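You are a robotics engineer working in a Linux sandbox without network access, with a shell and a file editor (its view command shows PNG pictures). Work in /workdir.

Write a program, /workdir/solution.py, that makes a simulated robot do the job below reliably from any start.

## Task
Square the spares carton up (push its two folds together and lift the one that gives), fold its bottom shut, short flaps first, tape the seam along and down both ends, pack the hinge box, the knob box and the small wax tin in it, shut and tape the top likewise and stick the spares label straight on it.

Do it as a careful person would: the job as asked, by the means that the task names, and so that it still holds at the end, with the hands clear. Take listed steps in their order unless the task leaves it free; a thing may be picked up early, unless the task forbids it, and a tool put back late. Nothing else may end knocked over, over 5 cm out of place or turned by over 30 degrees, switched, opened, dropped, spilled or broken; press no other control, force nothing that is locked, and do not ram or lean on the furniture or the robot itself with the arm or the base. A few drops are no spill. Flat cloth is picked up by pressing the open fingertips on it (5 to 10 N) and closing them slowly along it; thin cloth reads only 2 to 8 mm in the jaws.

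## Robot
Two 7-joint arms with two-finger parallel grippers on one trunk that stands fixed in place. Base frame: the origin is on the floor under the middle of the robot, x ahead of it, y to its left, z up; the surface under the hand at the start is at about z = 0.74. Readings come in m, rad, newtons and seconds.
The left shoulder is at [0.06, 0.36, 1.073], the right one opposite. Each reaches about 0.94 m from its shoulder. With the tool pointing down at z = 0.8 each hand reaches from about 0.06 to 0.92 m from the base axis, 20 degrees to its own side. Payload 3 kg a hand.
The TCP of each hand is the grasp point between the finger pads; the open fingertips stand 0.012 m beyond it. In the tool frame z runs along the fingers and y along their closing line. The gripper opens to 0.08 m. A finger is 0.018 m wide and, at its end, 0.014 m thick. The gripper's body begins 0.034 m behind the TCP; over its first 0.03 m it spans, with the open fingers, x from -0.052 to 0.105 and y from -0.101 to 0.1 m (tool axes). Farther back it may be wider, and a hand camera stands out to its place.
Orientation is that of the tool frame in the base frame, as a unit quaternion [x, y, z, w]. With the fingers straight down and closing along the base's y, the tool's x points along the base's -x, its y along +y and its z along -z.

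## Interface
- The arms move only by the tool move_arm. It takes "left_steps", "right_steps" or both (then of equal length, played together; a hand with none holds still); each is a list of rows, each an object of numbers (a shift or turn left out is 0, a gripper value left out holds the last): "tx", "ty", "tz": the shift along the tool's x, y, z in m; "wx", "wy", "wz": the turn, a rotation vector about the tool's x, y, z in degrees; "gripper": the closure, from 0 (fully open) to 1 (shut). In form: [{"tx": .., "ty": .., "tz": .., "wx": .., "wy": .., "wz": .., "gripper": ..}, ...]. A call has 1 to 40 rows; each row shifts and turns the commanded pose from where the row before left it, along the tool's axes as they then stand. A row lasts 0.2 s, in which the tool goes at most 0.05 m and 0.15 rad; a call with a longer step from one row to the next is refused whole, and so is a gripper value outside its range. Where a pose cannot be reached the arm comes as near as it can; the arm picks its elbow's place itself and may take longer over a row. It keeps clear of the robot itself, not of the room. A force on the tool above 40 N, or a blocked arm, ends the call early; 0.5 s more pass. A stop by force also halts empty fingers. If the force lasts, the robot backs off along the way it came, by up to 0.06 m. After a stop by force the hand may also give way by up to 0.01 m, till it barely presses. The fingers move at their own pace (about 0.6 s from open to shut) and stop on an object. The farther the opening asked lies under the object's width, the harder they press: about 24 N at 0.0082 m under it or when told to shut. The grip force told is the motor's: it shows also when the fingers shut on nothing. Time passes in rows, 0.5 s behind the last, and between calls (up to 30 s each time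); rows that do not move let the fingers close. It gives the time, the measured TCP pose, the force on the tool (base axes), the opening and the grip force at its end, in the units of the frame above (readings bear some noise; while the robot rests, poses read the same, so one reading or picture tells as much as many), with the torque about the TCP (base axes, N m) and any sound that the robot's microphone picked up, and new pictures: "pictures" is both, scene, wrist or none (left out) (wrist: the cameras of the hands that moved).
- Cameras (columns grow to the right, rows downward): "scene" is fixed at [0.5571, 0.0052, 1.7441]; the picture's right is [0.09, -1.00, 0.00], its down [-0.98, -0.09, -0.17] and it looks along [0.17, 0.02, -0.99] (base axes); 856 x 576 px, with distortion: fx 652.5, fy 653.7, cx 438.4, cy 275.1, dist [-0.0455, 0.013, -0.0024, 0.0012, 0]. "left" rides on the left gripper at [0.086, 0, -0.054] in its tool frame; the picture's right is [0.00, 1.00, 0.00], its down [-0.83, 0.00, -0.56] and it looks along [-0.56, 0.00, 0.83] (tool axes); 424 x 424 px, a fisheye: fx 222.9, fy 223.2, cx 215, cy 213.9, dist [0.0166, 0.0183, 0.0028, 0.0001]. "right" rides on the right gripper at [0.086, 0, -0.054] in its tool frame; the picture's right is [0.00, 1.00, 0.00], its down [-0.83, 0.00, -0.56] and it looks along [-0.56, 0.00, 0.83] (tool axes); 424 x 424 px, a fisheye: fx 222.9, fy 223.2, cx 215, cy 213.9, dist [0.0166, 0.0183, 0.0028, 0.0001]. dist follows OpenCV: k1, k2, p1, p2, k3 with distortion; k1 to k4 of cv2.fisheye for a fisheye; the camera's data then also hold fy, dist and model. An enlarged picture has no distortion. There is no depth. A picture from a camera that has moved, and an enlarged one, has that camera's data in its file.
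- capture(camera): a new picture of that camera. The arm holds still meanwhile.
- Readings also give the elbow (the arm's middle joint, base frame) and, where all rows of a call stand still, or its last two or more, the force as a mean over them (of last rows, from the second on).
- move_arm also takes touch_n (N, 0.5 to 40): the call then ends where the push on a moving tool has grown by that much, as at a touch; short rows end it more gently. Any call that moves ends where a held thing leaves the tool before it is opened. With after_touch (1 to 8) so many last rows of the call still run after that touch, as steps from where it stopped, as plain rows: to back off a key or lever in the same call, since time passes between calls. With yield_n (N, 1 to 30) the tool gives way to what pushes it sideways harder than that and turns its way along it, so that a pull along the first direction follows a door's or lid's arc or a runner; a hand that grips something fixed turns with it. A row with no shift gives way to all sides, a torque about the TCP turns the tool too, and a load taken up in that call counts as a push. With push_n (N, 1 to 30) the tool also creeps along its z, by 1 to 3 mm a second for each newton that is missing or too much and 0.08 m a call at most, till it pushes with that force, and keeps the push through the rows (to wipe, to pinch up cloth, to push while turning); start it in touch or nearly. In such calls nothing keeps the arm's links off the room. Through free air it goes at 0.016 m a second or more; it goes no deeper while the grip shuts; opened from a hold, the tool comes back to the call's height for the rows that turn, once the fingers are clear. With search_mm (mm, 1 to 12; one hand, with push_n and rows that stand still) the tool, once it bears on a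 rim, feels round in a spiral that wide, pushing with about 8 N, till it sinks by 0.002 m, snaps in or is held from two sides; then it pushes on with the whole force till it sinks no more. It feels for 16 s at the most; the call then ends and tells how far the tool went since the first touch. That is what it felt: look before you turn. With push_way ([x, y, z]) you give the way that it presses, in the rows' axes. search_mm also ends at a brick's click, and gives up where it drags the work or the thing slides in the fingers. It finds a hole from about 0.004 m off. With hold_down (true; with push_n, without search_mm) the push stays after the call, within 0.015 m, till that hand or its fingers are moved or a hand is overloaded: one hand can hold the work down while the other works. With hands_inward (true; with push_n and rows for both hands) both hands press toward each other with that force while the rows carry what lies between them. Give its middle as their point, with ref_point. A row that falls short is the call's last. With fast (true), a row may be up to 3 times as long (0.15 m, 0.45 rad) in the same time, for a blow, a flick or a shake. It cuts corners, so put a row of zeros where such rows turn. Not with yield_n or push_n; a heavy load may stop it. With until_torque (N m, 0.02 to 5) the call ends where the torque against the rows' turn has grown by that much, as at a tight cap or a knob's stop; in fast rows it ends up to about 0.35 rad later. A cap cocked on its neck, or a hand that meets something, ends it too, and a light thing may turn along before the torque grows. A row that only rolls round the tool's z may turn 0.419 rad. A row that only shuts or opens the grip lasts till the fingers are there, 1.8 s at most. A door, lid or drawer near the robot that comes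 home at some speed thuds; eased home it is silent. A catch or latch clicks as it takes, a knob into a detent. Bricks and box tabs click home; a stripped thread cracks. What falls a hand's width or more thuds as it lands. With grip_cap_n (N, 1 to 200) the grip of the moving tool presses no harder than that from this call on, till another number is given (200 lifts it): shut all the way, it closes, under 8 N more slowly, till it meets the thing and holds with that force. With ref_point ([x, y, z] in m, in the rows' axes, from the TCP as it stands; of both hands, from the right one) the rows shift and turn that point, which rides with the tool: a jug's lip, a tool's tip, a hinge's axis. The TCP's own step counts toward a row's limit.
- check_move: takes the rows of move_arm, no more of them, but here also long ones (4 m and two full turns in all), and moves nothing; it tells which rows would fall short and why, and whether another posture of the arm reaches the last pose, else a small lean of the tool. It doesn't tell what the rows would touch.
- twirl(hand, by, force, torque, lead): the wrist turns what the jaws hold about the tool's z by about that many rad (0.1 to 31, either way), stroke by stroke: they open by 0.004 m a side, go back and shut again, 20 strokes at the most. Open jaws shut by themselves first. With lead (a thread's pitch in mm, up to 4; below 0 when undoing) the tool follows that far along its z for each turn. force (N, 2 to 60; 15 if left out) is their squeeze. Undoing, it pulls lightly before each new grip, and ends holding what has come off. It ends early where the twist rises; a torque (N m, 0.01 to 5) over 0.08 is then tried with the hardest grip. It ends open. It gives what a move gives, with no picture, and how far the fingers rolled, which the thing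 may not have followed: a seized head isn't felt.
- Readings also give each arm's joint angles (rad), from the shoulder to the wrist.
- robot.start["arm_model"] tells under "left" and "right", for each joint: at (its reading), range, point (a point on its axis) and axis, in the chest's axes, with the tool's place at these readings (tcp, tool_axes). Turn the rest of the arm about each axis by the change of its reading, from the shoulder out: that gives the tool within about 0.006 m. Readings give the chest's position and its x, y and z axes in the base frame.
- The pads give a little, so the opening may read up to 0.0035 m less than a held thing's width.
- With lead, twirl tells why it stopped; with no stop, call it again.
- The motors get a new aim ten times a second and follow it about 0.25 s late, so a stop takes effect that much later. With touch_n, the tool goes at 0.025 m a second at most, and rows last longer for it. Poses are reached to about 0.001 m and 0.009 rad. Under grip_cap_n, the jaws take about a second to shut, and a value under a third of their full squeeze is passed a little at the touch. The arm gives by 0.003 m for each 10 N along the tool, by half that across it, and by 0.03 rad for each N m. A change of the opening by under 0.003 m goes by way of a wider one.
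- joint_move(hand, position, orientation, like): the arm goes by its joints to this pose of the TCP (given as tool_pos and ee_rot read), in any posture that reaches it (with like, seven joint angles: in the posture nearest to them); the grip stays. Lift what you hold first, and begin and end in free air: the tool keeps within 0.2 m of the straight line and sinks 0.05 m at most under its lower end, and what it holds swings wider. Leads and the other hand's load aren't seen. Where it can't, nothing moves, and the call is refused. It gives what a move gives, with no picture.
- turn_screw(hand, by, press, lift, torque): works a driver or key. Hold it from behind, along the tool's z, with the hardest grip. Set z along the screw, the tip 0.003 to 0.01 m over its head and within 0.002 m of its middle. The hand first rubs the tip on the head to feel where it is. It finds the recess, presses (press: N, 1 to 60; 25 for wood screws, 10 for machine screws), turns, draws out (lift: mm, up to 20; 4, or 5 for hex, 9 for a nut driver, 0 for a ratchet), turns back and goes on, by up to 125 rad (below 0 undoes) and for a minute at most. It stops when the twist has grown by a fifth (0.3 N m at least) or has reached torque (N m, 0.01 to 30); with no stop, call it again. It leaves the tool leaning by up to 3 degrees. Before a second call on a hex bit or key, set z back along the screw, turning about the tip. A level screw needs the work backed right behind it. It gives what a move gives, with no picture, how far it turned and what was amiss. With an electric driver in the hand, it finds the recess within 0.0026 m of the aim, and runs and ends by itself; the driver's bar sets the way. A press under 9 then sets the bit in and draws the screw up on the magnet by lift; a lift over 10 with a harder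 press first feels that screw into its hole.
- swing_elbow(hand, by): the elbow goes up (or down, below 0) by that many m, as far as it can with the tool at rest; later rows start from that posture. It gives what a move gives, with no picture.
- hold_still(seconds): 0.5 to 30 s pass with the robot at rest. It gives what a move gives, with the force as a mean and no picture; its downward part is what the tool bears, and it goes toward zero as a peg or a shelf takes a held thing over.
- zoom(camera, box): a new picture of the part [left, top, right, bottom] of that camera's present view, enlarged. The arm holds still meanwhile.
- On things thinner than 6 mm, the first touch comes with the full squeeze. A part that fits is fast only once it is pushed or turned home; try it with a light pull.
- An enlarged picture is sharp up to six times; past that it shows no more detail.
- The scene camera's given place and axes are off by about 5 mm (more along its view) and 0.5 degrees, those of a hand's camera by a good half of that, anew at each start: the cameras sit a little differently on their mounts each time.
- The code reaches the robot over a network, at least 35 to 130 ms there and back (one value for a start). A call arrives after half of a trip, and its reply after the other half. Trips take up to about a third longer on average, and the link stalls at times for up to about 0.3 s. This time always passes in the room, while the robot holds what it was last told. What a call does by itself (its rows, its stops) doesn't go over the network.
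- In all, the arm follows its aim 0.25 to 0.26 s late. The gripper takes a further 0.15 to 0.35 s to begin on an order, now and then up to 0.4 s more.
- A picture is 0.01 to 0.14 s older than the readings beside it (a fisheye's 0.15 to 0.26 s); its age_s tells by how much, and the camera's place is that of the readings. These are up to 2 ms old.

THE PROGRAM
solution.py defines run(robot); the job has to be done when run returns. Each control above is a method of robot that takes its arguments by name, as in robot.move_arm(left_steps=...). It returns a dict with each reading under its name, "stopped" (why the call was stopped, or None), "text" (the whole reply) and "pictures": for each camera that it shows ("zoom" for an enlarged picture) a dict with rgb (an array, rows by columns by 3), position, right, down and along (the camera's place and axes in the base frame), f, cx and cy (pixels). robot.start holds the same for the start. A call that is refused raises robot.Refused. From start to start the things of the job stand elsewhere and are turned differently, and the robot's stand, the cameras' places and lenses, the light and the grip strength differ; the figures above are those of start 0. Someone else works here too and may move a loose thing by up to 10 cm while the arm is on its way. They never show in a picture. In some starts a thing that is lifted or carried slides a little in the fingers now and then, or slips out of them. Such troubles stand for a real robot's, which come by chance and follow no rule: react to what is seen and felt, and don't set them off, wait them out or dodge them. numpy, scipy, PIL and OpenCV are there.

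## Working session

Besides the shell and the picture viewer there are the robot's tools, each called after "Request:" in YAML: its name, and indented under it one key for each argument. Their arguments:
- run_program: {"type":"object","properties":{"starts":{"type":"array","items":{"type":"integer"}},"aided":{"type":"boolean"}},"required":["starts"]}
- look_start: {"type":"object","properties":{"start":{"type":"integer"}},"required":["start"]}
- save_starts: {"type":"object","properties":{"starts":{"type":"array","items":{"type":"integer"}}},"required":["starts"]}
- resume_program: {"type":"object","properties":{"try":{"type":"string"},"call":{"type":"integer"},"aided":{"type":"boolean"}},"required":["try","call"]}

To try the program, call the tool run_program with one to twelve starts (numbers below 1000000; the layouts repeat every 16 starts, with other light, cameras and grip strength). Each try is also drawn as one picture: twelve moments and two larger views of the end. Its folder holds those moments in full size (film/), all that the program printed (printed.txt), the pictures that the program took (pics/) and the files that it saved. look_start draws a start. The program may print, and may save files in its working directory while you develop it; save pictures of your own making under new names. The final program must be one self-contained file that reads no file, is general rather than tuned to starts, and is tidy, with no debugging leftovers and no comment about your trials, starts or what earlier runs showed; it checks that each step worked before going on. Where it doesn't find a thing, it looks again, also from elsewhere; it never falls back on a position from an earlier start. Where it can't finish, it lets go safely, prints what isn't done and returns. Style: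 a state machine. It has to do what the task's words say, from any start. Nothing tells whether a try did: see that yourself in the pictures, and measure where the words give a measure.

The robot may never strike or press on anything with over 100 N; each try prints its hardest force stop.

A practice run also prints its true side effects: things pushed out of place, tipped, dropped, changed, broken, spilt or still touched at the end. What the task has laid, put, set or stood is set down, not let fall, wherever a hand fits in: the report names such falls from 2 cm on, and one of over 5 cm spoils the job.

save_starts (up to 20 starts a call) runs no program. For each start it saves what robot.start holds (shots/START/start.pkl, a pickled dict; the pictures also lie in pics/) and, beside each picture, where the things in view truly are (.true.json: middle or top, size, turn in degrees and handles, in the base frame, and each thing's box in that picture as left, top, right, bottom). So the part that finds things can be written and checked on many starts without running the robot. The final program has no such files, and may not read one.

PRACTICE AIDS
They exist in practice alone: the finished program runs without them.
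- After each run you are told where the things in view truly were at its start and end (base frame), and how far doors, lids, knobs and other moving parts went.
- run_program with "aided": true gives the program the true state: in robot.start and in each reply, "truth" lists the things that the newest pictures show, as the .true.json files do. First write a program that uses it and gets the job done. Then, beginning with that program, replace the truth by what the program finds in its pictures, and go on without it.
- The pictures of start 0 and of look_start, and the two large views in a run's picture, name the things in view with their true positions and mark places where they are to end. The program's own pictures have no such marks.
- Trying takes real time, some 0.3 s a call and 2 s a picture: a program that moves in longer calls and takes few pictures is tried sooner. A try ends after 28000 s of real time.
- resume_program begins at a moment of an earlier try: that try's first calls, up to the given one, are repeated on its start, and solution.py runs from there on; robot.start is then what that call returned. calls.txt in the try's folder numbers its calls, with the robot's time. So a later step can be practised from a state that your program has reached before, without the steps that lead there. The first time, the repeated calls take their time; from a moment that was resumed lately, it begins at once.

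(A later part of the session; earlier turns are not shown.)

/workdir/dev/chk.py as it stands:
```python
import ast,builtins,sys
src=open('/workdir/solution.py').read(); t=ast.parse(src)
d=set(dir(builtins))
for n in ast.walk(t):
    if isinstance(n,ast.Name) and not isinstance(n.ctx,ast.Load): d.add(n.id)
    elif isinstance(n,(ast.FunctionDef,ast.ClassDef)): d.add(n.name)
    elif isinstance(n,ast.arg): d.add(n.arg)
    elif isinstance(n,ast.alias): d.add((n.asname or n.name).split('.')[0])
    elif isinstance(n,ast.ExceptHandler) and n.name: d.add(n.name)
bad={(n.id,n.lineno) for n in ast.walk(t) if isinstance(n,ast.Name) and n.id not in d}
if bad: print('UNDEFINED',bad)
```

```bash
cd /workdir && awk 'length>120' src/*.py; grep -n "def " src/p3.py; wc -l src/*.py; grep -n "0.195" src/p3.py
```

```text
14:def aloft(hand_pose, height=TRAVEL_Z):
19:def on_folds(flat, middle, left_rise, right_rise, squeeze, left_lean, right_lean):
28:def on_fold(flat, side, point, lean):
33:def on_short_flap(carton, side, shear, fold, radius, off=0.0):
44:def on_long_flap(carton, side, fold, radius, lean, off=0.0, inside=False):
54:def on_front_edge(carton, fold, radius):
60:def on_front_corner(carton, fold, width):
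67:def sagged(droop, slid, aside=0.0, swung=0.0):
72:def with_gun(carton, grasp, x, height, slope, y):
79:def on_long_walls(carton, height, roll, slope, gap):
87:def in_carton(carton, x, height, roll):
92:def pinching(frame, x, height, pitch, width=0.0):
114:    def __init__(self, robot):
129:    def run(self):
135:    def step(self, state):
147:    def tick_off(self, step):
151:    def is_done(self, step):
155:    def face(self):
159:    def let_go(self):
176:    def note_loss(self, hand, thing):
184:    def both(self, pairs, **options):
191:    def views(self, width=None, **ways):
198:    def table_views(self):
204:    def locate(self, thing, views, least=0.45):
215:    def find(self, things):
225:    def close_in(self, hand, thing, look_from, width):
237:    def inspect(self):
260:    def look_inside(self):
274:    def grasp_for(self, hand, item, place, most_lean=35):
293:    def pick_up(self, hand, thing, grasp_at, width):
295:        def grasp_or_stop(place):
314:    def forget(self, hand):
318:    def release(self, hand):
323:    def set_down(self, hand, place):
333:    def room_at(self, item, place):
339:    def is_parked(self, item, place):
345:    def parking_place(self, item):
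363:    def pull_nearer(self, item):
367:        def contact(place):
376:        def merit(shift):
398:    def survey(self):
417:    def clear_space(self):
425:    def park(self, item, *hands):
440:    def stand_by(self, *hands):
448:    def look_at_flat(self):
460:    def place_flat(self):
464:        def hands(place, height):
479:    def square_up(self):
483:        def at_folds(gap, left_height=0.0, right_height=0.0):
511:    def sees_tube(self):
521:    def stand_up(self):
529:        def tipped(angle):
551:    def turn_crosswise(self):
558:    def fold_short_flaps(self):
562:        def hands(fold, radius, off=0.0):
579:    def swivel(self, y, yaw):
601:    def turn_lengthwise(self):
606:    def spread_back_flap(self):
610:        def hands(back, front, back_off=0.0, front_off=0.0):
624:    def fold_front_flap(self):
628:        def holder(height, y=0.02):
631:        def edge(*folds, radius=0.078):
652:    def fold_back_flap(self):
656:        def corner(*folds):
659:        def pusher(*rows):
681:    def hold_shut(self):
685:        def astride(height):
688:        def width(fold):
699:    def hold_down(self, spot):
706:    def gun(self, x, height, slope, twist=0.0, y=0.0):
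710:    def weakness(self):
714:    def roller_place(self):
719:    def see_gun_in_hand(self, views):
721:        def handle(numbers):
732:    def meet(self, normal, distance, newtons):
739:    def roll(self, *way, step=0.006, turn=0.13):
745:    def check_tape_ran(self):
751:    def gun_way(self):
755:    def put_gun_back(self):
769:    def roller_grasp(self, gun):
780:    def take_fallen_gun(self):
798:    def lay_gun_flat(self):
805:        def leading(x, aside, yaw, tip=0):
821:    def return_gun(self):
835:    def fetch_gun(self):
847:    def tape_far_end(self):
860:    def tape_seam(self):
864:        def beside_seam(height):
876:    def tape_near_end(self):
888:    def check_tape(self):
897:    def check_ends(self):
913:    def turn_over(self):
918:        def hands(*args):
940:    def pack(self):
959:    def leave_carton(self):
967:    def make_room(self):
980:    def shove(self):
987:        def swung(share, height):
1000:    def fetch_label(self):
1002:        def hand(place, x, height, width=0.05):
1017:    def stick_label(self):
1039:    def press_label(self):
1044:        def dab(x, height):
1063:    def take_stock(self):
1098:    def find_unpacked(self):
1105:def run(robot):
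  283 src/p1.py
  362 src/p2.py
 1106 src/p3.py
 1751 total
809:        route = ((0.76, 0.195, 30), (0.68, 0.195, 20), (0.6, 0.24, 24), (0.55, 0.32, 40), (0.505, 0.4, 48))
```

```bash
cd /workdir && sed -n 700,960p src/p3.py
```

```text
        """Leaves the left hand bearing on the shut flaps."""
        self.arms.move(left=raised(spot, -0.004), step=0.008)
        self.arms.push("left", -Z, 17, hold_down=True)
        if abs(self.arms.at("left")[2, 3] - spot[2, 3]) > 0.006:
            raise Setback("the flaps are not shut under the fingers")

    def gun(self, x, height, slope, twist=0.0, y=0.0):
        """The right hand's pose for the roller at a point from the middle of the seam, then twisted to bear on it."""
        return with_gun(self.carton, self.gun_grasp, x, height, slope, y) @ pose([0, 0, 0], rot(Z, twist))

    def weakness(self):
        """From 0 to 1: how much the right hand has to make up for a grip that the gun levers open."""
        return np.interp(self.arms.reply["right_grip_force"], (24, 30), (1, 0))

    def roller_place(self):
        """Where the roller is, from the middle of the seam."""
        gun = np.linalg.inv(self.carton.frame) @ self.arms.at("right") @ np.linalg.inv(self.gun_grasp)
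        return carry(gun, GUN_ROLLER) - self.carton.top * Z

    def see_gun_in_hand(self, views):
        """Notes how the head-heavy gun has settled between the fingers. Returns whether it is fit for work so."""
        def handle(numbers):
            return [carry(self.arms.at("right") @ np.linalg.inv(sagged(*numbers)), GUN_HANDLE)]

        if self.arms.width("right") < HANDLE - 0.006:
            raise Setback("the gun has slipped out")
        numbers, score = fit(views, GUN.colour, handle, np.zeros(4), [8, 0.003, 0.003, 2], (24, 16, 10, 6, 4, 3))
        if score < 0.28 or abs(numbers[0]) > 7:
            return False
        self.gun_grasp = sagged(*numbers[:2])
        return True

    def meet(self, normal, distance, newtons):
        """Puts the roller against the carton's face that lies at a distance along its normal. Returns its place."""
        self.arms.push("right", -self.carton.frame[:3, :3] @ normal, newtons, seconds=4)
        if abs(self.roller_place() @ normal - distance - ROLLER_RADIUS) > 0.022:
            raise Setback("the roller does not meet the carton")
        return self.roller_place()

    def roll(self, *way, step=0.006, turn=0.13):
        """Takes the roller through some (x, height, slope, twist) and listens whether the tape stays whole."""
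        self.arms.move(right=[self.gun(*spot) for spot in way], step=step, turn=turn)
        if "snap" in self.arms.sounds:
            raise Setback("the tape tore")

    def check_tape_ran(self):
        """Tape that comes off the roll is heard to rip."""
        if "rip" not in self.arms.sounds:
            raise Setback("the tape did not run")
        self.arms.sounds = ""

    def gun_way(self):
        """The way from over the gun's place to beside the carton's far end."""
        return [pose([0.6, self.places[GUN][1] + 0.06, 1.03], down(0)), self.gun(0.145, 0.06, 45, y=-0.2)]

    def put_gun_back(self):
        """Takes the gun off the carton and lays it where it was; at the near end, the left hand has to make way."""
        arms = self.arms
        if arms.at("right")[2, 2] > -0.5:
            x, y, height = self.roller_place()
            over_place, aside = self.gun_way()
            clear = shifted(arms.at("right"), [0.03 * np.sign(x) * (height < -0.005), 0, 0])
            arms.move(right=[clear, raised(clear, max((0.08 if x < 0.05 else 0.045) - height, 0))], step=0.012)
            if x < 0.05:
                arms.move(left=[raised(arms.at("left"), 0.065), shifted(arms.at("left"), [0, 0.04, 0.11])])
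                aside = self.gun(max(x, -0.04), 0.08, 45, y=min(y, -0.16))
            arms.move(right=[aside, over_place], step=0.03, turn=0.1)
        self.set_down("right", self.places[GUN])

    def roller_grasp(self, gun):
        """The most upright grasp of the roller's two ends that the right arm reaches, a little off the plate's side."""
        side = gun[:3, 2]
        level = unit(np.cross(Z, side))
        upright = rot(level, 8) @ axes(np.cross(level, side), -level)
        for lean in range(0, 36, 5):
            grasp = pose(carry(gun, GUN_ROLLER), rot(side, lean) @ upright)
            if abs(side[2]) < 0.6 and gun[:3, 0] @ level < 0 and self.arms.reaches("right", grasp, 0.002):
                return grasp
        raise Setback("the tape gun lies so that it cannot be taken")

    def take_fallen_gun(self):
        """Looks for a gun that has not landed flat and takes it by the roller."""
        arms = self.arms
        self.inspect()
        self.stand_by(*SIDE)
        views = [self.views(right=gaze([x, self.carton.y - aside, TABLE], yaw, 16, 0.45), width=OPEN)[0]
                 for x, aside, yaw in ((0.75, 0.25, 10), (0.88, 0.27, 60), (0.92, 0.15, 15))]
        gun, score = search_gun(views)
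        if score < 0.4:
            raise Setback("the tape gun is not to be seen")
        look = backed(self.roller_grasp(gun), 0.12)
        grasp = self.roller_grasp(fit_gun(views + self.views(right=[raised(look, 0.08), look]), gun)[0])
        arms.move(right=backed(grasp, 0.04), step=0.025)
        if arms.move(right=grasp, step=0.01, touch_n=6) or arms.grip("right", 0) < 0.045:
            arms.grip("right", OPEN)
            raise Setback("the fingers missed the tape gun")
        return self.lay_gun_flat

    def lay_gun_flat(self):
        """Draws the gun round the carton and tips it flat, with the hand beyond the table's edge.

        The roller is too smooth to lift it by, so the roll stays on the table all the way.
        """
        arms = self.arms

        def leading(x, aside, yaw, tip=0):
            rim = standing(x, self.carton.y - aside, yaw) @ pose([0, 0.029, 0], rot(X, -tip))
            return rim @ pose([0, -0.029, 0.111], rot(Y, np.interp(x, (0.55, 0.76), (12, 0))) @ down(0))

        route = ((0.76, 0.195, 30), (0.68, 0.195, 20), (0.6, 0.24, 24), (0.55, 0.32, 40), (0.505, 0.4, 48))
        way = [leading(*spot) for spot in route if spot[0] < arms.at("right")[0, 3]]
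        tipping = [leading(0.475, 0.34, 8, tip) for tip in (0, 22, 44, 66, 87)]
        try:
            arms.move(right=way + tipping, step=0.01, turn=0.06)
        finally:
            arms.grip("right", OPEN)
            arms.move(right=backed(arms.at("right"), 0.04), step=0.008)
        arms.move(right=[raised(arms.at("right"), 0.1), raised(tipping[2], 0.15), raised(tipping[0], 0.18)])
        arms.lift_elbow("right")
        return self.take_stock

    def return_gun(self):
        """Lays a gun that has slipped back where it belongs.

        A shallow grasp keeps the hand above the label feeder. Each new try is farther along the handle.
        """
        grasp = shifted(GUN_GRASP, [-0.03 * (self.setbacks["return_gun", len(self.undone)] % 4), 0, 0.014])
        self.stand_by(*SIDE)
        self.pick_up("right", GUN, lambda place: standing(*place) @ grasp, HANDLE)
        if abs(wrap(self.places[GUN][2] - self.gun_home[2])) > 45:
            self.arms.move(right=raised(self.arms.at("right"), 0.06), step=0.012)
        self.set_down("right", self.gun_home)
        self.gun_home = None
        return self.take_stock

    def fetch_gun(self):
        """Takes up the tape gun and brings its roller behind the carton's far wall; one that sags is taken anew."""
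        self.gun_grasp = GUN_GRASP
        self.pick_up("right", GUN, lambda place: standing(*place) @ GUN_GRASP, HANDLE)
        ready = self.gun(0.145, 0.04, 80)
        self.arms.move(right=[aloft(self.arms.at("right"), 0.97), *self.gun_way(), ready], step=0.03, turn=0.1)
        if not self.see_gun_in_hand(self.views(right=ready)):
            self.put_gun_back()
            return self.fetch_gun
        self.arms.move(right=self.gun(0.14, -TAPE_END, 80), step=0.02)
        return self.tape_far_end

    def tape_far_end(self):
        """Rolls the tape up the far wall and sets the roller down on the top, past the edge that would catch it."""
        x = self.meet(X, HALF_LENGTH + BOARD, 3)[0] - 0.009
        twist = 6 * self.weakness()
        self.arms.move(right=[self.gun(x, -TAPE_END, 80, twist), self.gun(x, 0.008 - TAPE_END, 80, 1.15 * twist)],
                       step=0.004, turn=0.02)
        self.arms.sounds = ""
        self.roll((x, -0.003, 80, 1.8 * twist), (x, 0.012, 80), (x, 0.022, 80), (x - 0.009, 0.022, 80), turn=0.04)
        self.check_tape_ran()
        self.gun_grasp = shifted(self.gun_grasp, (ROLLER_RADIUS - self.meet(Z, 0, 4)[2]) * X)
        self.roll((0.095, 0.008, 80), (0.062, 0.008, 83))
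        return self.tape_seam

    def tape_seam(self):
        """Moves the left hand out of the gun's way, to beside the seam, and rolls on to past the near edge."""
        carton, arms = self.carton, self.arms

        def beside_seam(height):
            return carton.frame @ touching([0, 0.06, carton.top + height], rot(X, -42) @ down(-90), FINGER_HALF_WIDTH)

        self.prospect = replace(carton, front=90, back=90, ends=(90, 90))
        lifted = shifted(arms.aim["left"], [-0.01, 0, 0.055])
        arms.move(left=[lifted, pose(lifted[:3, 3] + [-0.02, 0.04, 0], down(-45)),
                        shifted(beside_seam(0.05), [-0.04, 0.03, 0]), beside_seam(0.02)])
        self.hold_down(beside_seam(0))
        self.roll((-0.02, 0.005, 60), (-0.095, 0.003, 42), step=0.012)
        self.check_tape_ran()
        return self.tape_near_end

    def tape_near_end(self):
        """Goes wide of the near edge, rolls the tape down the wall and tips the gun till its blade cuts."""
        self.roll((-0.14, 0.001, 22), (-0.14, -0.009, 22), step=0.005)
        x = self.meet(-X, HALF_LENGTH + BOARD, 4)[0] + 0.003
        self.roll((x, -0.015, 22), (x, -TAPE_END, 22), step=0.005)
        self.check_tape_ran()
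        for slope in (40, 50, 56, 62, 70):
            self.arms.move(right=self.gun(x - 0.00045 * max(slope - 50, 0), -TAPE_END, slope), step=0.008)
            if "snap" in self.arms.sounds:
                return self.check_tape
        raise Setback("the tape was not cut")

    def check_tape(self):
        """Puts the gun back and looks whether the tape holds the flaps shut all along the seam."""
        self.put_gun_back()
        views = self.inspect()
        if self.carton.taped(views) < 0.95:
            raise Setback("the tape does not cover the seam")
        self.carton = replace(self.carton, front=90, back=90)
        return self.check_ends

    def check_ends(self):
        """Looks whether the tape reaches down both end walls."""
        carton, top = self.carton, TABLE + self.carton.top
        hand = "right" if carton.y < 0.01 else "left"
        side = SIDE[hand]
        spots = {1: pose([carton.x + 0.13, carton.y + 0.04 * side, top + 0.07], rot(Y, -10) @ down(-150 * side)),
                 -1: gaze([carton.x - HALF_LENGTH, carton.y, top - 0.03], -15 * side, 30, 0.25)}
        self.stand_by(*SIDE)
        for end, spot in spots.items():
            way = [aloft(self.arms.at(hand), top + 0.14), aloft(spot, top + 0.14), spot]
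            if carton.taped_down(self.views(**{hand: way})[0], end) < 0.7:
                raise Setback("the tape does not reach down both ends")
        self.stand_by(hand)
        self.tick_off(f"tape the {self.face}")
        return self.fetch_label if self.face == "top" else self.turn_over

    def turn_over(self):
        """Squeezes the carton between both hands, lifts it and rolls it over onto its taped bottom."""
        carton, middle = self.carton, 0.075
        grip = carton.top - middle + 0.002

        def hands(*args):
            return on_long_walls(carton, *args)

        for hand in SIDE:
            self.arms.lift_elbow(hand, inward=0.1)
        self.both([[carton.frame @ pose([0, 0.17 * side, 0.3], down(-90 * side)) for side in (1, -1)],
                   hands(0.22, -180, -38, 0.04), hands(grip, -180, -38, 0.02)], width=OPEN)
        self.both([hands(grip, -180, -38, -0.005)], step=0.005)
        self.both([hands(grip + 0.03, -180, -38, -0.005)], step=0.01)
        self.both([hands(0.2, -180, 0, -0.0045)], step=0.02, turn=0.08)
        self.both([hands(0.2, roll, 0, -0.0045) for roll in (-135, -90, -45, 0)], turn=0.12)
        self.both([hands(middle + 0.03, 0, 24, -0.0045)], step=0.02, turn=0.08)
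        self.both([hands(middle - 0.005, 0, 24, -0.0045)], touch_n=3)
        apart = [shifted(self.arms.at(hand), [0, 0.03 * side, 0.005]) for hand, side in SIDE.items()]
        self.both([apart], step=0.008)
        self.both([[raised(hand, 0.1) for hand in apart],
                   [carton.frame @ pose([0, 0.22 * side, 0.3], down(70 * side)) for side in (1, -1)]])
        self.inspect()
        if self.carton.posture != "upright":
            raise Setback("the carton did not turn over")
        return self.spread_back_flap

    def pack(self):
        """Puts the next item in: the hinge box toward the near end, the knob box in the middle and the tin on that."""
        item, carton, arms = self.unpacked[0], self.carton, self.arms
        x, roll, lowest = (0, 24, 0.049) if item is HINGES else (0.003, 0, 0.039)
        if self.grasp_for("left", item, self.places[item] + [0.004, 0, 0, 0], 10) is None:
            self.park(item, "left")
            return self.pack
        self.stand_by("right")
        self.pick_up("left", item, lambda place: self.grasp_for("left", item, place, 10), item.size[1])
        over = [in_carton(carton, x, height, roll) for height in (0.26, 0.2)]
        arms.move(left=[aloft(arms.at("left"), TABLE + 0.26), *over], step=0.03)
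        arms.feel("left", in_carton(carton, x, lowest, roll), 4)
        if arms.at("left")[2, 3] > TABLE + 0.092:
            raise Setback(f"the {item.name} does not go in")
        self.release("left")
        self.unpacked.remove(item)
        self.leave_carton()
        return self.make_room

    def leave_carton(self):
        """Draws the hand out. A carton that comes up with it is levered off by a finger on what lies inside."""
```

```bash
cd /workdir && cat dev/ins.py; cat dev/b.py; ls; ls runs 2>/dev/null | tail -30
```

```text
# ins.py RUN: last look inside and last look at the finished carton, for each start
import sys,glob,os,cv2,numpy as np
ims=[]
for d in sorted(glob.glob(f'/workdir/runs/{sys.argv[1]}_*')):
    fs=sorted(glob.glob(d+'/pics/*_left.png')); one=[f for f in fs if not os.path.exists(f.replace('left','right'))]
    a=cv2.imread(one[-1])[40:300,62:362]; b=cv2.resize(cv2.imread(fs[-1].replace('left','right'))[35:191,125:305],(300,260),interpolation=cv2.INTER_CUBIC)
    im=np.hstack([a,b]); cv2.putText(im,d[-3:],(4,18),0,.6,(0,255,255),2); ims.append(im)
ims+=[0*ims[0]]*(-len(ims)%3)
cv2.imwrite('/workdir/pics/m.png',np.vstack([np.hstack(ims[i:i+3]) for i in range(0,len(ims),3)]))
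# b.py [final | RUN:CALL[:state] ...] [stop=STATE,..] [peek=STATE,..] [extra=file] : build solution.py
import sys,glob,subprocess,ast,re
a=[x for x in sys.argv[1:] if '=' not in x]; o=dict(x.split('=') for x in sys.argv[1:] if '=' in x)
s=''.join(open(f'/workdir/src/p{i}.py').read()+('\n' if i<3 else '') for i in (1,2,3))
if a[:1]!=['final']:
    h=open('/workdir/dev/harness.py').read(); R=[]
    for spec in a:
        run,call,*st=spec.split(':')
        rows=[ast.literal_eval(l) for l in open(f'/workdir/runs/{run}/states.txt')]
        r=list([r for r in rows if r[0]==int(call)][-1])
        if st: r[1]=st[0]
        t=float(re.search(rf'after call {call} t(\d+)',open(f'/workdir/runs/{run}/log.txt').read())[1])
        R.append((t,tuple(r))); print('resume',run,r[:2],t)
    h=h.replace('_RESUMES = []','_RESUMES = '+repr(R))
    for k in ('stop','peek','quit'):
        if k in o: h=h.replace(f'_{k.upper()} = ()',f'_{k.upper()} = {o[k].split(",")!r}')
    if 'extra' in o: h+=open('/workdir/dev/'+o['extra']).read()
    s+=h
open('/workdir/solution.py','w').write(s); subprocess.run(['python3','/workdir/dev/chk.py'])
dev
pics
runs
shots
solution.py
src
start0
tab.py
061_start320
061_start321
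061_start322
061_start323
062_start256
062_start273
062_start287
062_start305
062_start314
062_start316
062_start318
062_start321
063_start324
063_start325
063_start326
063_start327
063_start328
063_start329
063_start330
063_start331
063_start332
063_start333
063_start334
063_start335
064_start325
065_start325
066_start325
067_start325
068_start325
069_start325
```

```bash
cd /workdir && python3 dev/b.py final && wc -l solution.py && cp solution.py dev/solution_070.py && cp -r src dev/src_070 && tail -5 solution.py && grep -n "open(\|imwrite\|pickle\|truth" solution.py
```

```text
1753 solution.py
        return self.make_room


def run(robot):
    Job(robot).run()
```

Request:
run_program:
  starts: [336,337,338,339,340,341,342,343,344,345,346,347]

```text
start 336: the program ran to its end; ended at 954 s after 413 calls; force stops 0; side effects: none; picture: runs/070_start336/film.png
truly, at the start (base frame, m): hinge box middle [0.613, 0.335, 0.755], turned 121.0 degrees; spares carton inside top [0.677, 0.153, 0.823], turned -107.0 degrees; knob box middle [0.754, 0.341, 0.758], turned 162.0 degrees; small wax tin middle [0.837, -0.102, 0.757], turned 72.0 degrees; spares label middle [0.828, -0.288, 0.815], turned -80.0 degrees; red tape gun middle [0.639, -0.333, 0.769], turned 92.0 degrees; spares carton right bottom flap middle [0.582, -0.016, 0.745], turned to -0.0 degrees (shut 90.0, open 0.0); spares carton back bottom flap middle [0.586, 0.014, 0.751], turned to 0.0 degrees (shut 90.0, open 0.0); spares carton right wall middle [0.665, -0.042, 0.745], turned to 2.0 degrees (shut 90.0, open 0.0); spares carton left bottom flap middle [0.645, 0.195, 0.748], turned to 0.0 degrees (shut 90.0, open 0.0); spares carton back wall middle [0.674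, -0.013, 0.751], turned to 178.0 degrees (shut 90.0, open 0.0); spares carton front bottom flap middle [0.632, 0.167, 0.742], turned to 0.0 degrees (shut 90.0, open 0.0); spares carton right top flap middle [0.749, -0.066, 0.745], turned to -0.0 degrees (shut 90.0, open 0.0); spares carton back top flap middle [0.761, -0.039, 0.751], turned to 0.0 degrees (shut 90.0, open 0.0); spares carton left wall middle [0.728, 0.169, 0.748], turned to 2.0 degrees (shut 90.0, open 0.0); label feeder middle [0.854, -0.284, 0.777], turned -80.0 degrees
truly, at the end (base frame, m): spares carton middle [0.643, -0.04, 0.792], turned 180.0 degrees; spares label middle [0.642, 0.003, 0.845], turned -90.0 degrees; red tape gun middle [0.635, -0.333, 0.769], turned 95.0 degrees; spares carton front top flap middle [0.644, 0.001, 0.843], turned to 90.2 degrees (shut 90.0, open 0.0); spares carton right top flap middle [0.569, 0.044, 0.839], turned to 89.9 degrees (shut 90.0, open 0.0); spares carton left top flap middle [0.712, 0.04, 0.839], turned to 89.9 degrees (shut 90.0, open 0.0); spares carton right wall middle [0.529, 0.043, 0.792], turned to 87.6 degrees (shut 90.0, open 0.0); spares carton back top flap middle [0.637, 0.083, 0.843], turned to 90.0 degrees (shut 90.0, open 0.0); spares carton back wall middle [0.637, 0.124, 0.792], turned to 92.4 degrees (shut 90.0, open 0.0); label feeder middle [0.854, -0.284, 0.777], turned -80.0 degrees
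truly, parts that move: spares carton right bottom flap turns from 90 (shut) to 0 (open) degrees: -0 at the start, -0 to 126.5 on the way, 89.7 at the end; spares carton back bottom flap turns from 90 (shut) to 0 (open) degrees: 0 at the start, -62.4 to 90.3 on the way, 90 at the end; spares carton right wall turns from 90 (shut) to 0 (open) degrees: 2 at the start, 2 to 135 on the way, 87.6 at the end; spares carton left bottom flap turns from 90 (shut) to 0 (open) degrees: 0 at the start, 0 to 124.9 on the way, 89.7 at the end; spares carton back wall turns from 90 (shut) to 0 (open) degrees: 178 at the start, 45 to 178 on the way, 92.4 at the end; spares carton front bottom flap turns from 90 (shut) to 0 (open) degrees: 0 at the start, -10.2 to 90.3 on the way, 90 at the end; spares carton right top flap turns from 90 (shut) to 0 (open) degrees: -0 at the start, -0 to 126.6 on the way, 89.9 at the end; spares carton back top flap turns from 90 (shut) to 0 (open) degrees: 0 at the start, -61.6 to 90.3 on the way, 90 at the end
pack: the fingers came down on something by the hinge box
The carton is packed, shut and labelled.

start 337: the program ran to its end; ended at 936 s after 440 calls; force stops 0; side effects: none; picture: runs/070_start337/film.png
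truly, at the start (base frame, m): spares carton middle [0.695, -0.113, 0.742], turned -73.0 degrees; hinge box middle [0.743, 0.159, 0.755], turned 119.0 degrees; spares carton inside top [0.653, -0.126, 0.823], turned -73.0 degrees; knob box middle [0.575, 0.068, 0.758], turned 6.0 degrees; small wax tin middle [0.898, 0.132, 0.757], turned -172.0 degrees; spares label middle [0.885, -0.467, 0.815], turned -94.0 degrees; spares carton back bottom flap middle [0.656, -0.293, 0.751], turned to 0.0 degrees (shut 90.0, open 0.0); spares carton right bottom flap middle [0.669, -0.32, 0.745], turned to -0.0 degrees (shut 90.0, open 0.0); red tape gun middle [0.666, -0.535, 0.769], turned 65.0 degrees; spares carton back wall middle [0.743, -0.265, 0.751], turned to 178.0 degrees (shut 90.0, open 0.0); spares carton front bottom flap middle [0.608, -0.14, 0.742], turned to 0.0 degrees (shut 90.0, open 0.0); spares carton right wall middle [0.752, -0.294, 0.745], turned to 2.0 degrees (shut 90.0, open 0.0); spares carton left bottom flap middle [0.603, -0.11, 0.748], turned to 0.0 degrees (shut 90.0, open 0.0); spares carton left wall middle [0.686, -0.084, 0.748], turned to 2.0 degrees (shut 90.0, open 0.0); spares carton back top flap middle [0.831, -0.238, 0.751], turned to 0.0 degrees (shut 90.0, open 0.0); spares carton right top flap middle [0.836, -0.268, 0.745], turned to -0.0 degrees (shut 90.0, open 0.0)
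truly, at the end (base frame, m): spares carton middle [0.647, -0.13, 0.792], turned -179.0 degrees; spares label middle [0.885, -0.467, 0.815], turned -94.0 degrees; spares carton front top flap middle [0.646, -0.098, 0.868], turned to 52.7 degrees (shut 90.0, open 0.0); spares carton left top flap middle [0.717, -0.047, 0.841], turned to 87.5 degrees (shut 90.0, open 0.0); spares carton left wall middle [0.757, -0.047, 0.792], turned to 89.7 degrees (shut 90.0, open 0.0); spares carton back top flap middle [0.645, 0.001, 0.868], turned to 52.7 degrees (shut 90.0, open 0.0); spares carton right top flap middle [0.574, -0.049, 0.841], turned to 87.5 degrees (shut 90.0, open 0.0); carton leaflet middle [1.08, -0.167, 0.873], turned -85.0 degrees; spares carton back wall middle [0.644, 0.034, 0.792], turned to 90.3 degrees (shut 90.0, open 0.0); label feeder middle [0.911, -0.469, 0.777], turned -94.0 degrees; spares carton right wall middle [0.534, -0.049, 0.792], turned to 89.7 degrees (shut 90.0, open 0.0)
truly, parts that move: spares carton back bottom flap turns from 90 (shut) to 0 (open) degrees: 0 at the start, -62.4 to 90.3 on the way, 90 at the end; spares carton right bottom flap turns from 90 (shut) to 0 (open) degrees: -0 at the start, -0 to 125.7 on the way, 89.7 at the end; spares carton back wall turns from 90 (shut) to 0 (open) degrees: 178 at the start, 45 to 178 on the way, 90.3 at the end; spares carton front bottom flap turns from 90 (shut) to 0 (open) degrees: 0 at the start, -9.6 to 90.3 on the way, 90 at the end; spares carton right wall turns from 90 (shut) to 0 (open) degrees: 2 at the start, 2 to 135 on the way, 89.7 at the end; spares carton left bottom flap turns from 90 (shut) to 0 (open) degrees: 0 at the start, 0 to 127 on the way, 89.7 at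 the end; spares carton left wall turns from 90 (shut) to 0 (open) degrees: 2 at the start, 2 to 135 on the way, 89.7 at the end; spares carton back top flap turns from 90 (shut) to 0 (open) degrees: 0 at the start, -61.3 to 90.3 on the way, 52.7 at the end
fetch_gun: the arm stopped in row 9 (right hand): the held thing left the tool; the commanded pose is now the measured one
take_fallen_gun: the tape gun lies so that it cannot be taken
take_fallen_gun: the tape gun lies so that it cannot be taken
take_fallen_gun: the tape gun lies so that it cannot be taken
take_fallen_gun: the tape gun lies so that it cannot be taken
take_fallen_gun: the tape gun lies so that it cannot be taken
take_fallen_gun: the tape gun lies so that it cannot be taken
take_fallen_gun: the tape gun lies so that it cannot be taken
Not done: tape the top, stick the label on.

start 338: the program ran to its end; ended at 861 s after 366 calls; force stops 0; side effects: none; picture: runs/070_start338/film.png
truly, at the start (base frame, m): hinge box middle [0.819, 0.532, 0.755], turned 165.0 degrees; spares carton inside top [0.593, 0.238, 0.823], turned -79.0 degrees; knob box middle [0.64, 0.465, 0.758], turned 95.0 degrees; small wax tin middle [0.909, 0.137, 0.757], turned 179.0 degrees; spares label middle [0.787, -0.238, 0.815], turned -95.0 degrees; spares carton back bottom flap middle [0.576, 0.072, 0.751], turned to 0.0 degrees (shut 90.0, open 0.0); spares carton back wall middle [0.666, 0.089, 0.751], turned to 178.0 degrees (shut 90.0, open 0.0); spares carton left bottom flap middle [0.545, 0.26, 0.748], turned to 0.0 degrees (shut 90.0, open 0.0); spares carton front bottom flap middle [0.547, 0.229, 0.742], turned to 0.0 degrees (shut 90.0, open 0.0); spares carton back top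 flap middle [0.756, 0.106, 0.751], turned to 0.0 degrees (shut 90.0, open 0.0); red tape gun middle [0.65, -0.315, 0.769], turned 94.0 degrees; spares carton left wall middle [0.631, 0.276, 0.748], turned to 2.0 degrees (shut 90.0, open 0.0); label feeder middle [0.813, -0.24, 0.777], turned -95.0 degrees; spares carton front top flap middle [0.726, 0.263, 0.742], turned to 0.0 degrees (shut 90.0, open 0.0); spares carton left top flap middle [0.717, 0.292, 0.748], turned to 0.0 degrees (shut 90.0, open 0.0)
truly, at the end (base frame, m): spares carton middle [0.645, -0.02, 0.792], turned -180.0 degrees; spares label middle [0.645, 0.02, 0.845], turned -90.0 degrees; red tape gun middle [0.644, -0.306, 0.769], turned 97.0 degrees; spares carton front top flap middle [0.645, 0.021, 0.843], turned to 90.2 degrees (shut 90.0, open 0.0); spares carton right top flap middle [0.571, 0.063, 0.839], turned to 89.9 degrees (shut 90.0, open 0.0); spares carton left top flap middle [0.713, 0.061, 0.839], turned to 89.9 degrees (shut 90.0, open 0.0); spares carton right wall middle [0.53, 0.061, 0.792], turned to 88.0 degrees (shut 90.0, open 0.0); label feeder middle [0.812, -0.24, 0.777], turned -95.0 degrees; spares carton back top flap middle [0.639, 0.103, 0.843], turned to 90.0 degrees (shut 90.0, open 0.0); spares carton back wall middle [0.639, 0.143, 0.792], turned to 92.0 degrees (shut 90.0, open 0.0)
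truly, parts that move: spares carton back bottom flap turns from 90 (shut) to 0 (open) degrees: 0 at the start, -61.3 to 90.3 on the way, 90 at the end; spares carton back wall turns from 90 (shut) to 0 (open) degrees: 178 at the start, 45 to 178 on the way, 92 at the end; spares carton left bottom flap turns from 90 (shut) to 0 (open) degrees: 0 at the start, 0 to 126.1 on the way, 89.7 at the end; spares carton front bottom flap turns from 90 (shut) to 0 (open) degrees: 0 at the start, -10.2 to 90.3 on the way, 90 at the end; spares carton back top flap turns from 90 (shut) to 0 (open) degrees: 0 at the start, -61 to 90.3 on the way, 90 at the end; spares carton left wall turns from 90 (shut) to 0 (open) degrees: 2 at the start, 2 to 135 on the way, 88 at the end; spares carton front top flap turns from 90 (shut) to 0 (open) degrees: 0 at the start, -11.2 to 90.3 on the way, 90.2 at the end; spares carton left top flap turns from 90 (shut) to 0 (open) degrees: 0 at the start, -1.4 to 124.3 on the way, 89.9 at the end
The carton is packed, shut and labelled.

start 339: the program ran to its end; ended at 880 s after 375 calls; force stops 0; side effects: none; picture: runs/070_start339/film.png
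truly, at the start (base frame, m): spares carton middle [0.7, 0.0, 0.742], turned -90.0 degrees; hinge box middle [0.779, 0.282, 0.755], turned 172.0 degrees; spares carton inside top [0.655, 0.0, 0.823], turned -90.0 degrees; knob box middle [0.597, 0.29, 0.758], turned -70.0 degrees; small wax tin middle [0.757, 0.182, 0.757], turned 26.0 degrees; spares label middle [0.815, -0.4, 0.815], turned -90.0 degrees; spares carton back bottom flap middle [0.609, -0.16, 0.751], turned to 0.0 degrees (shut 90.0, open 0.0); spares carton back wall middle [0.7, -0.16, 0.751], turned to 178.0 degrees (shut 90.0, open 0.0); spares carton front bottom flap middle [0.609, 0.0, 0.742], turned to 0.0 degrees (shut 90.0, open 0.0); spares carton left bottom flap middle [0.613, 0.03, 0.748], turned to 0.0 degrees (shut 90.0, open 0.0); spares carton back top flap middle [0.791, -0.16, 0.751], turned to 0.0 degrees (shut 90.0, open 0.0); spares carton left wall middle [0.7, 0.03, 0.748], turned to 2.0 degrees (shut 90.0, open 0.0); red tape gun middle [0.635, -0.466, 0.769], turned 82.0 degrees; spares carton front top flap middle [0.791, 0.0, 0.742], turned to 0.0 degrees (shut 90.0, open 0.0); spares carton left top flap middle [0.787, 0.03, 0.748], turned to 0.0 degrees (shut 90.0, open 0.0); label feeder middle [0.841, -0.4, 0.777], turned -90.0 degrees
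truly, at the end (base frame, m): spares carton middle [0.643, -0.13, 0.792], turned -179.0 degrees; spares label middle [0.643, -0.091, 0.845], turned -88.0 degrees; red tape gun middle [0.632, -0.458, 0.769], turned 84.0 degrees; spares carton back top flap middle [0.635, -0.007, 0.843], turned to 90.0 degrees (shut 90.0, open 0.0); spares carton front top flap middle [0.643, -0.09, 0.843], turned to 90.2 degrees (shut 90.0, open 0.0); spares carton back wall middle [0.634, 0.033, 0.792], turned to 92.4 degrees (shut 90.0, open 0.0); spares carton right top flap middle [0.567, -0.048, 0.839], turned to 89.9 degrees (shut 90.0, open 0.0); label feeder middle [0.841, -0.4, 0.777], turned -90.0 degrees; spares carton left top flap middle [0.71, -0.049, 0.839], turned to 89.9 degrees (shut 90.0, open 0.0)
truly, parts that move: spares carton back bottom flap turns from 90 (shut) to 0 (open) degrees: 0 at the start, -62.4 to 90.3 on the way, 90 at the end; spares carton back wall turns from 90 (shut) to 0 (open) degrees: 178 at the start, 45 to 178 on the way, 92.4 at the end; spares carton front bottom flap turns from 90 (shut) to 0 (open) degrees: 0 at the start, -9.8 to 90.3 on the way, 90 at the end; spares carton left bottom flap turns from 90 (shut) to 0 (open) degrees: 0 at the start, 0 to 126 on the way, 89.7 at the end; spares carton back top flap turns from 90 (shut) to 0 (open) degrees: 0 at the start, -61.8 to 90.3 on the way, 90 at the end; spares carton left wall turns from 90 (shut) to 0 (open) degrees: 2 at the start, 2 to 135 on the way, 87.6 at the end; spares carton front top flap turns from 90 (shut) to 0 (open) degrees: 0 at the start, -10.5 to 90.3 on the way, 90.2 at the end; spares carton left top flap turns from 90 (shut) to 0 (open) degrees: 0 at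 the start, -1.4 to 125.4 on the way, 89.9 at the end
pack: the arm stopped in row 7 (left hand): the held thing left the tool; the commanded pose is now the measured one
The carton is packed, shut and labelled.

start 340: the program ran to its end; ended at 931 s after 403 calls; force stops 0; side effects: none; picture: runs/070_start340/film.png
truly, at the start (base frame, m): hinge box middle [0.773, 0.31, 0.755], turned 36.0 degrees; spares carton inside top [0.681, 0.123, 0.823], turned -102.0 degrees; knob box middle [0.664, 0.305, 0.758], turned 88.0 degrees; small wax tin middle [0.919, 0.23, 0.757], turned 129.0 degrees; spares label middle [0.844, -0.282, 0.815], turned -99.0 degrees; spares carton back bottom flap middle [0.602, -0.024, 0.751], turned to 0.0 degrees (shut 90.0, open 0.0); spares carton back wall middle [0.691, -0.043, 0.751], turned to 178.0 degrees (shut 90.0, open 0.0); spares carton front bottom flap middle [0.636, 0.133, 0.742], turned to 0.0 degrees (shut 90.0, open 0.0); spares carton left bottom flap middle [0.646, 0.161, 0.748], turned to 0.0 degrees (shut 90.0, open 0.0); spares carton back top flap middle [0.781, -0.062, 0.751], turned to 0.0 degrees (shut 90.0, open 0.0); spares carton left wall middle [0.731, 0.143, 0.748], turned to 2.0 degrees (shut 90.0, open 0.0); red tape gun middle [0.696, -0.385, 0.769], turned 80.0 degrees
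truly, at the end (base frame, m): spares carton middle [0.643, -0.084, 0.792], turned 179.0 degrees; spares label middle [0.64, -0.043, 0.845], turned -91.0 degrees; red tape gun middle [0.696, -0.37, 0.769], turned 82.0 degrees; spares carton front top flap middle [0.644, -0.044, 0.843], turned to 90.2 degrees (shut 90.0, open 0.0); spares carton right top flap middle [0.57, 0.0, 0.839], turned to 89.9 degrees (shut 90.0, open 0.0); spares carton back top flap middle [0.638, 0.039, 0.843], turned to 90.0 degrees (shut 90.0, open 0.0); spares carton left top flap middle [0.712, -0.005, 0.839], turned to 89.9 degrees (shut 90.0, open 0.0); spares carton right wall middle [0.529, -0.001, 0.792], turned to 87.6 degrees (shut 90.0, open 0.0); spares carton back wall middle [0.639, 0.079, 0.792], turned to 92.4 degrees (shut 90.0, open 0.0)
truly, parts that move: spares carton back bottom flap turns from 90 (shut) to 0 (open) degrees: 0 at the start, -62.3 to 90.3 on the way, 90 at the end; spares carton back wall turns from 90 (shut) to 0 (open) degrees: 178 at the start, 45 to 178 on the way, 92.4 at the end; spares carton front bottom flap turns from 90 (shut) to 0 (open) degrees: 0 at the start, -8.4 to 90.3 on the way, 90 at the end; spares carton left bottom flap turns from 90 (shut) to 0 (open) degrees: 0 at the start, 0 to 123.6 on the way, 89.7 at the end; spares carton back top flap turns from 90 (shut) to 0 (open) degrees: 0 at the start, -62.6 to 90.3 on the way, 90 at the end; spares carton left wall turns from 90 (shut) to 0 (open) degrees: 2 at the start, 2 to 135 on the way, 87.6 at the end; spares carton right bottom flap turns from 90 (shut) to 0 (open) degrees: -0 at the start, -0 to 126 on the way, 89.7 at the end; spares carton right wall turns from 90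 (shut) to 0 (open) degrees: 2 at the start, 2 to 87.8 on the way, 87.6 at the end
The carton is packed, shut and labelled.

start 341: the program ran to its end; ended at 921 s after 398 calls; force stops 0; side effects: none; picture: runs/070_start341/film.png
truly, at the start (base frame, m): spares carton middle [0.691, 0.095, 0.742], turned -83.0 degrees; hinge box middle [0.897, 0.145, 0.755], turned -113.0 degrees; spares carton inside top [0.647, 0.089, 0.823], turned -83.0 degrees; knob box middle [0.699, 0.306, 0.758], turned 179.0 degrees; small wax tin middle [0.914, 0.37, 0.757], turned 154.0 degrees; spares label middle [0.84, -0.263, 0.815], turned -113.0 degrees; spares carton back bottom flap middle [0.62, -0.076, 0.751], turned to 0.0 degrees (shut 90.0, open 0.0); red tape gun middle [0.65, -0.374, 0.769], turned 78.0 degrees; spares carton back wall middle [0.711, -0.064, 0.751], turned to 178.0 degrees (shut 90.0, open 0.0); spares carton left bottom flap middle [0.601, 0.113, 0.748], turned to 0.0 degrees (shut 90.0, open 0.0); spares carton left wall middle [0.687, 0.124, 0.748], turned to 2.0 degrees (shut 90.0, open 0.0); spares carton front bottom flap middle [0.6, 0.083, 0.742], turned to 0.0 degrees (shut 90.0, open 0.0); spares carton back top flap middle [0.802, -0.053, 0.751], turned to 0.0 degrees (shut 90.0, open 0.0); label feeder middle [0.864, -0.273, 0.777], turned -113.0 degrees; spares carton left top flap middle [0.774, 0.135, 0.748], turned to 0.0 degrees (shut 90.0, open 0.0); spares carton front top flap middle [0.782, 0.106, 0.742], turned to 0.0 degrees (shut 90.0, open 0.0)
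truly, at the end (base frame, m): spares carton middle [0.646, -0.08, 0.792], turned -180.0 degrees; spares label middle [0.634, -0.038, 0.845], turned -89.0 degrees; red tape gun middle [0.65, -0.367, 0.769], turned 80.0 degrees; spares carton front top flap middle [0.646, -0.039, 0.843], turned to 90.2 degrees (shut 90.0, open 0.0); spares carton right top flap middle [0.571, 0.003, 0.839], turned to 89.9 degrees (shut 90.0, open 0.0); spares carton left top flap middle [0.714, 0.001, 0.839], turned to 89.9 degrees (shut 90.0, open 0.0); spares carton right wall middle [0.531, 0.002, 0.792], turned to 87.6 degrees (shut 90.0, open 0.0); spares carton back top flap middle [0.639, 0.043, 0.843], turned to 90.0 degrees (shut 90.0, open 0.0); spares carton back wall middle [0.639, 0.084, 0.792], turned to 92.4 degrees (shut 90.0, open 0.0)
truly, parts that move: spares carton back bottom flap turns from 90 (shut) to 0 (open) degrees: 0 at the start, -62.1 to 90.3 on the way, 90 at the end; spares carton back wall turns from 90 (shut) to 0 (open) degrees: 178 at the start, 45 to 178 on the way, 92.4 at the end; spares carton left bottom flap turns from 90 (shut) to 0 (open) degrees: 0 at the start, 0 to 125.5 on the way, 89.7 at the end; spares carton left wall turns from 90 (shut) to 0 (open) degrees: 2 at the start, 2 to 135 on the way, 87.6 at the end; spares carton front bottom flap turns from 90 (shut) to 0 (open) degrees: 0 at the start, -9.9 to 90.3 on the way, 90 at the end; spares carton back top flap turns from 90 (shut) to 0 (open) degrees: 0 at the start, -60.6 to 90.3 on the way, 90 at the end; spares carton left top flap turns from 90 (shut) to 0 (open) degrees: 0 at the start, -1.4 to 125.5 on the way, 89.9 at the end; spares carton front top flap turns from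 90 (shut) to 0 (open) degrees: 0 at the start, -8.9 to 90.3 on the way, 90.2 at the end
clear_space: the arm stopped in row 13 (left hand): the held thing left the tool; the commanded pose is now the measured one
The carton is packed, shut and labelled.

start 342: the program ran to its end; ended at 994 s after 477 calls; force stops 0; side effects: none; picture: runs/070_start342/film.png
truly, at the start (base frame, m): hinge box middle [0.748, 0.357, 0.755], turned 94.0 degrees; spares carton inside top [0.681, 0.062, 0.823], turned -103.0 degrees; knob box middle [0.737, 0.23, 0.758], turned -12.0 degrees; small wax tin middle [0.896, 0.216, 0.757], turned 48.0 degrees; spares label middle [0.913, -0.335, 0.815], turned -75.0 degrees; spares carton back bottom flap middle [0.598, -0.083, 0.751], turned to 0.0 degrees (shut 90.0, open 0.0); spares carton right bottom flap middle [0.595, -0.113, 0.745], turned to -0.0 degrees (shut 90.0, open 0.0); spares carton back wall middle [0.687, -0.104, 0.751], turned to 178.0 degrees (shut 90.0, open 0.0); spares carton right wall middle [0.68, -0.133, 0.745], turned to 2.0 degrees (shut 90.0, open 0.0); spares carton front bottom flap middle [0.636, 0.073, 0.742], turned to 0.0 degrees (shut 90.0, open 0.0); spares carton right top flap middle [0.765, -0.154, 0.745], turned to -0.0 degrees (shut 90.0, open 0.0); spares carton back top flap middle [0.776, -0.125, 0.751], turned to 0.0 degrees (shut 90.0, open 0.0); spares carton left bottom flap middle [0.646, 0.101, 0.748], turned to 0.0 degrees (shut 90.0, open 0.0); spares carton left wall middle [0.731, 0.081, 0.748], turned to 2.0 degrees (shut 90.0, open 0.0); red tape gun middle [0.748, -0.384, 0.769], turned 82.0 degrees
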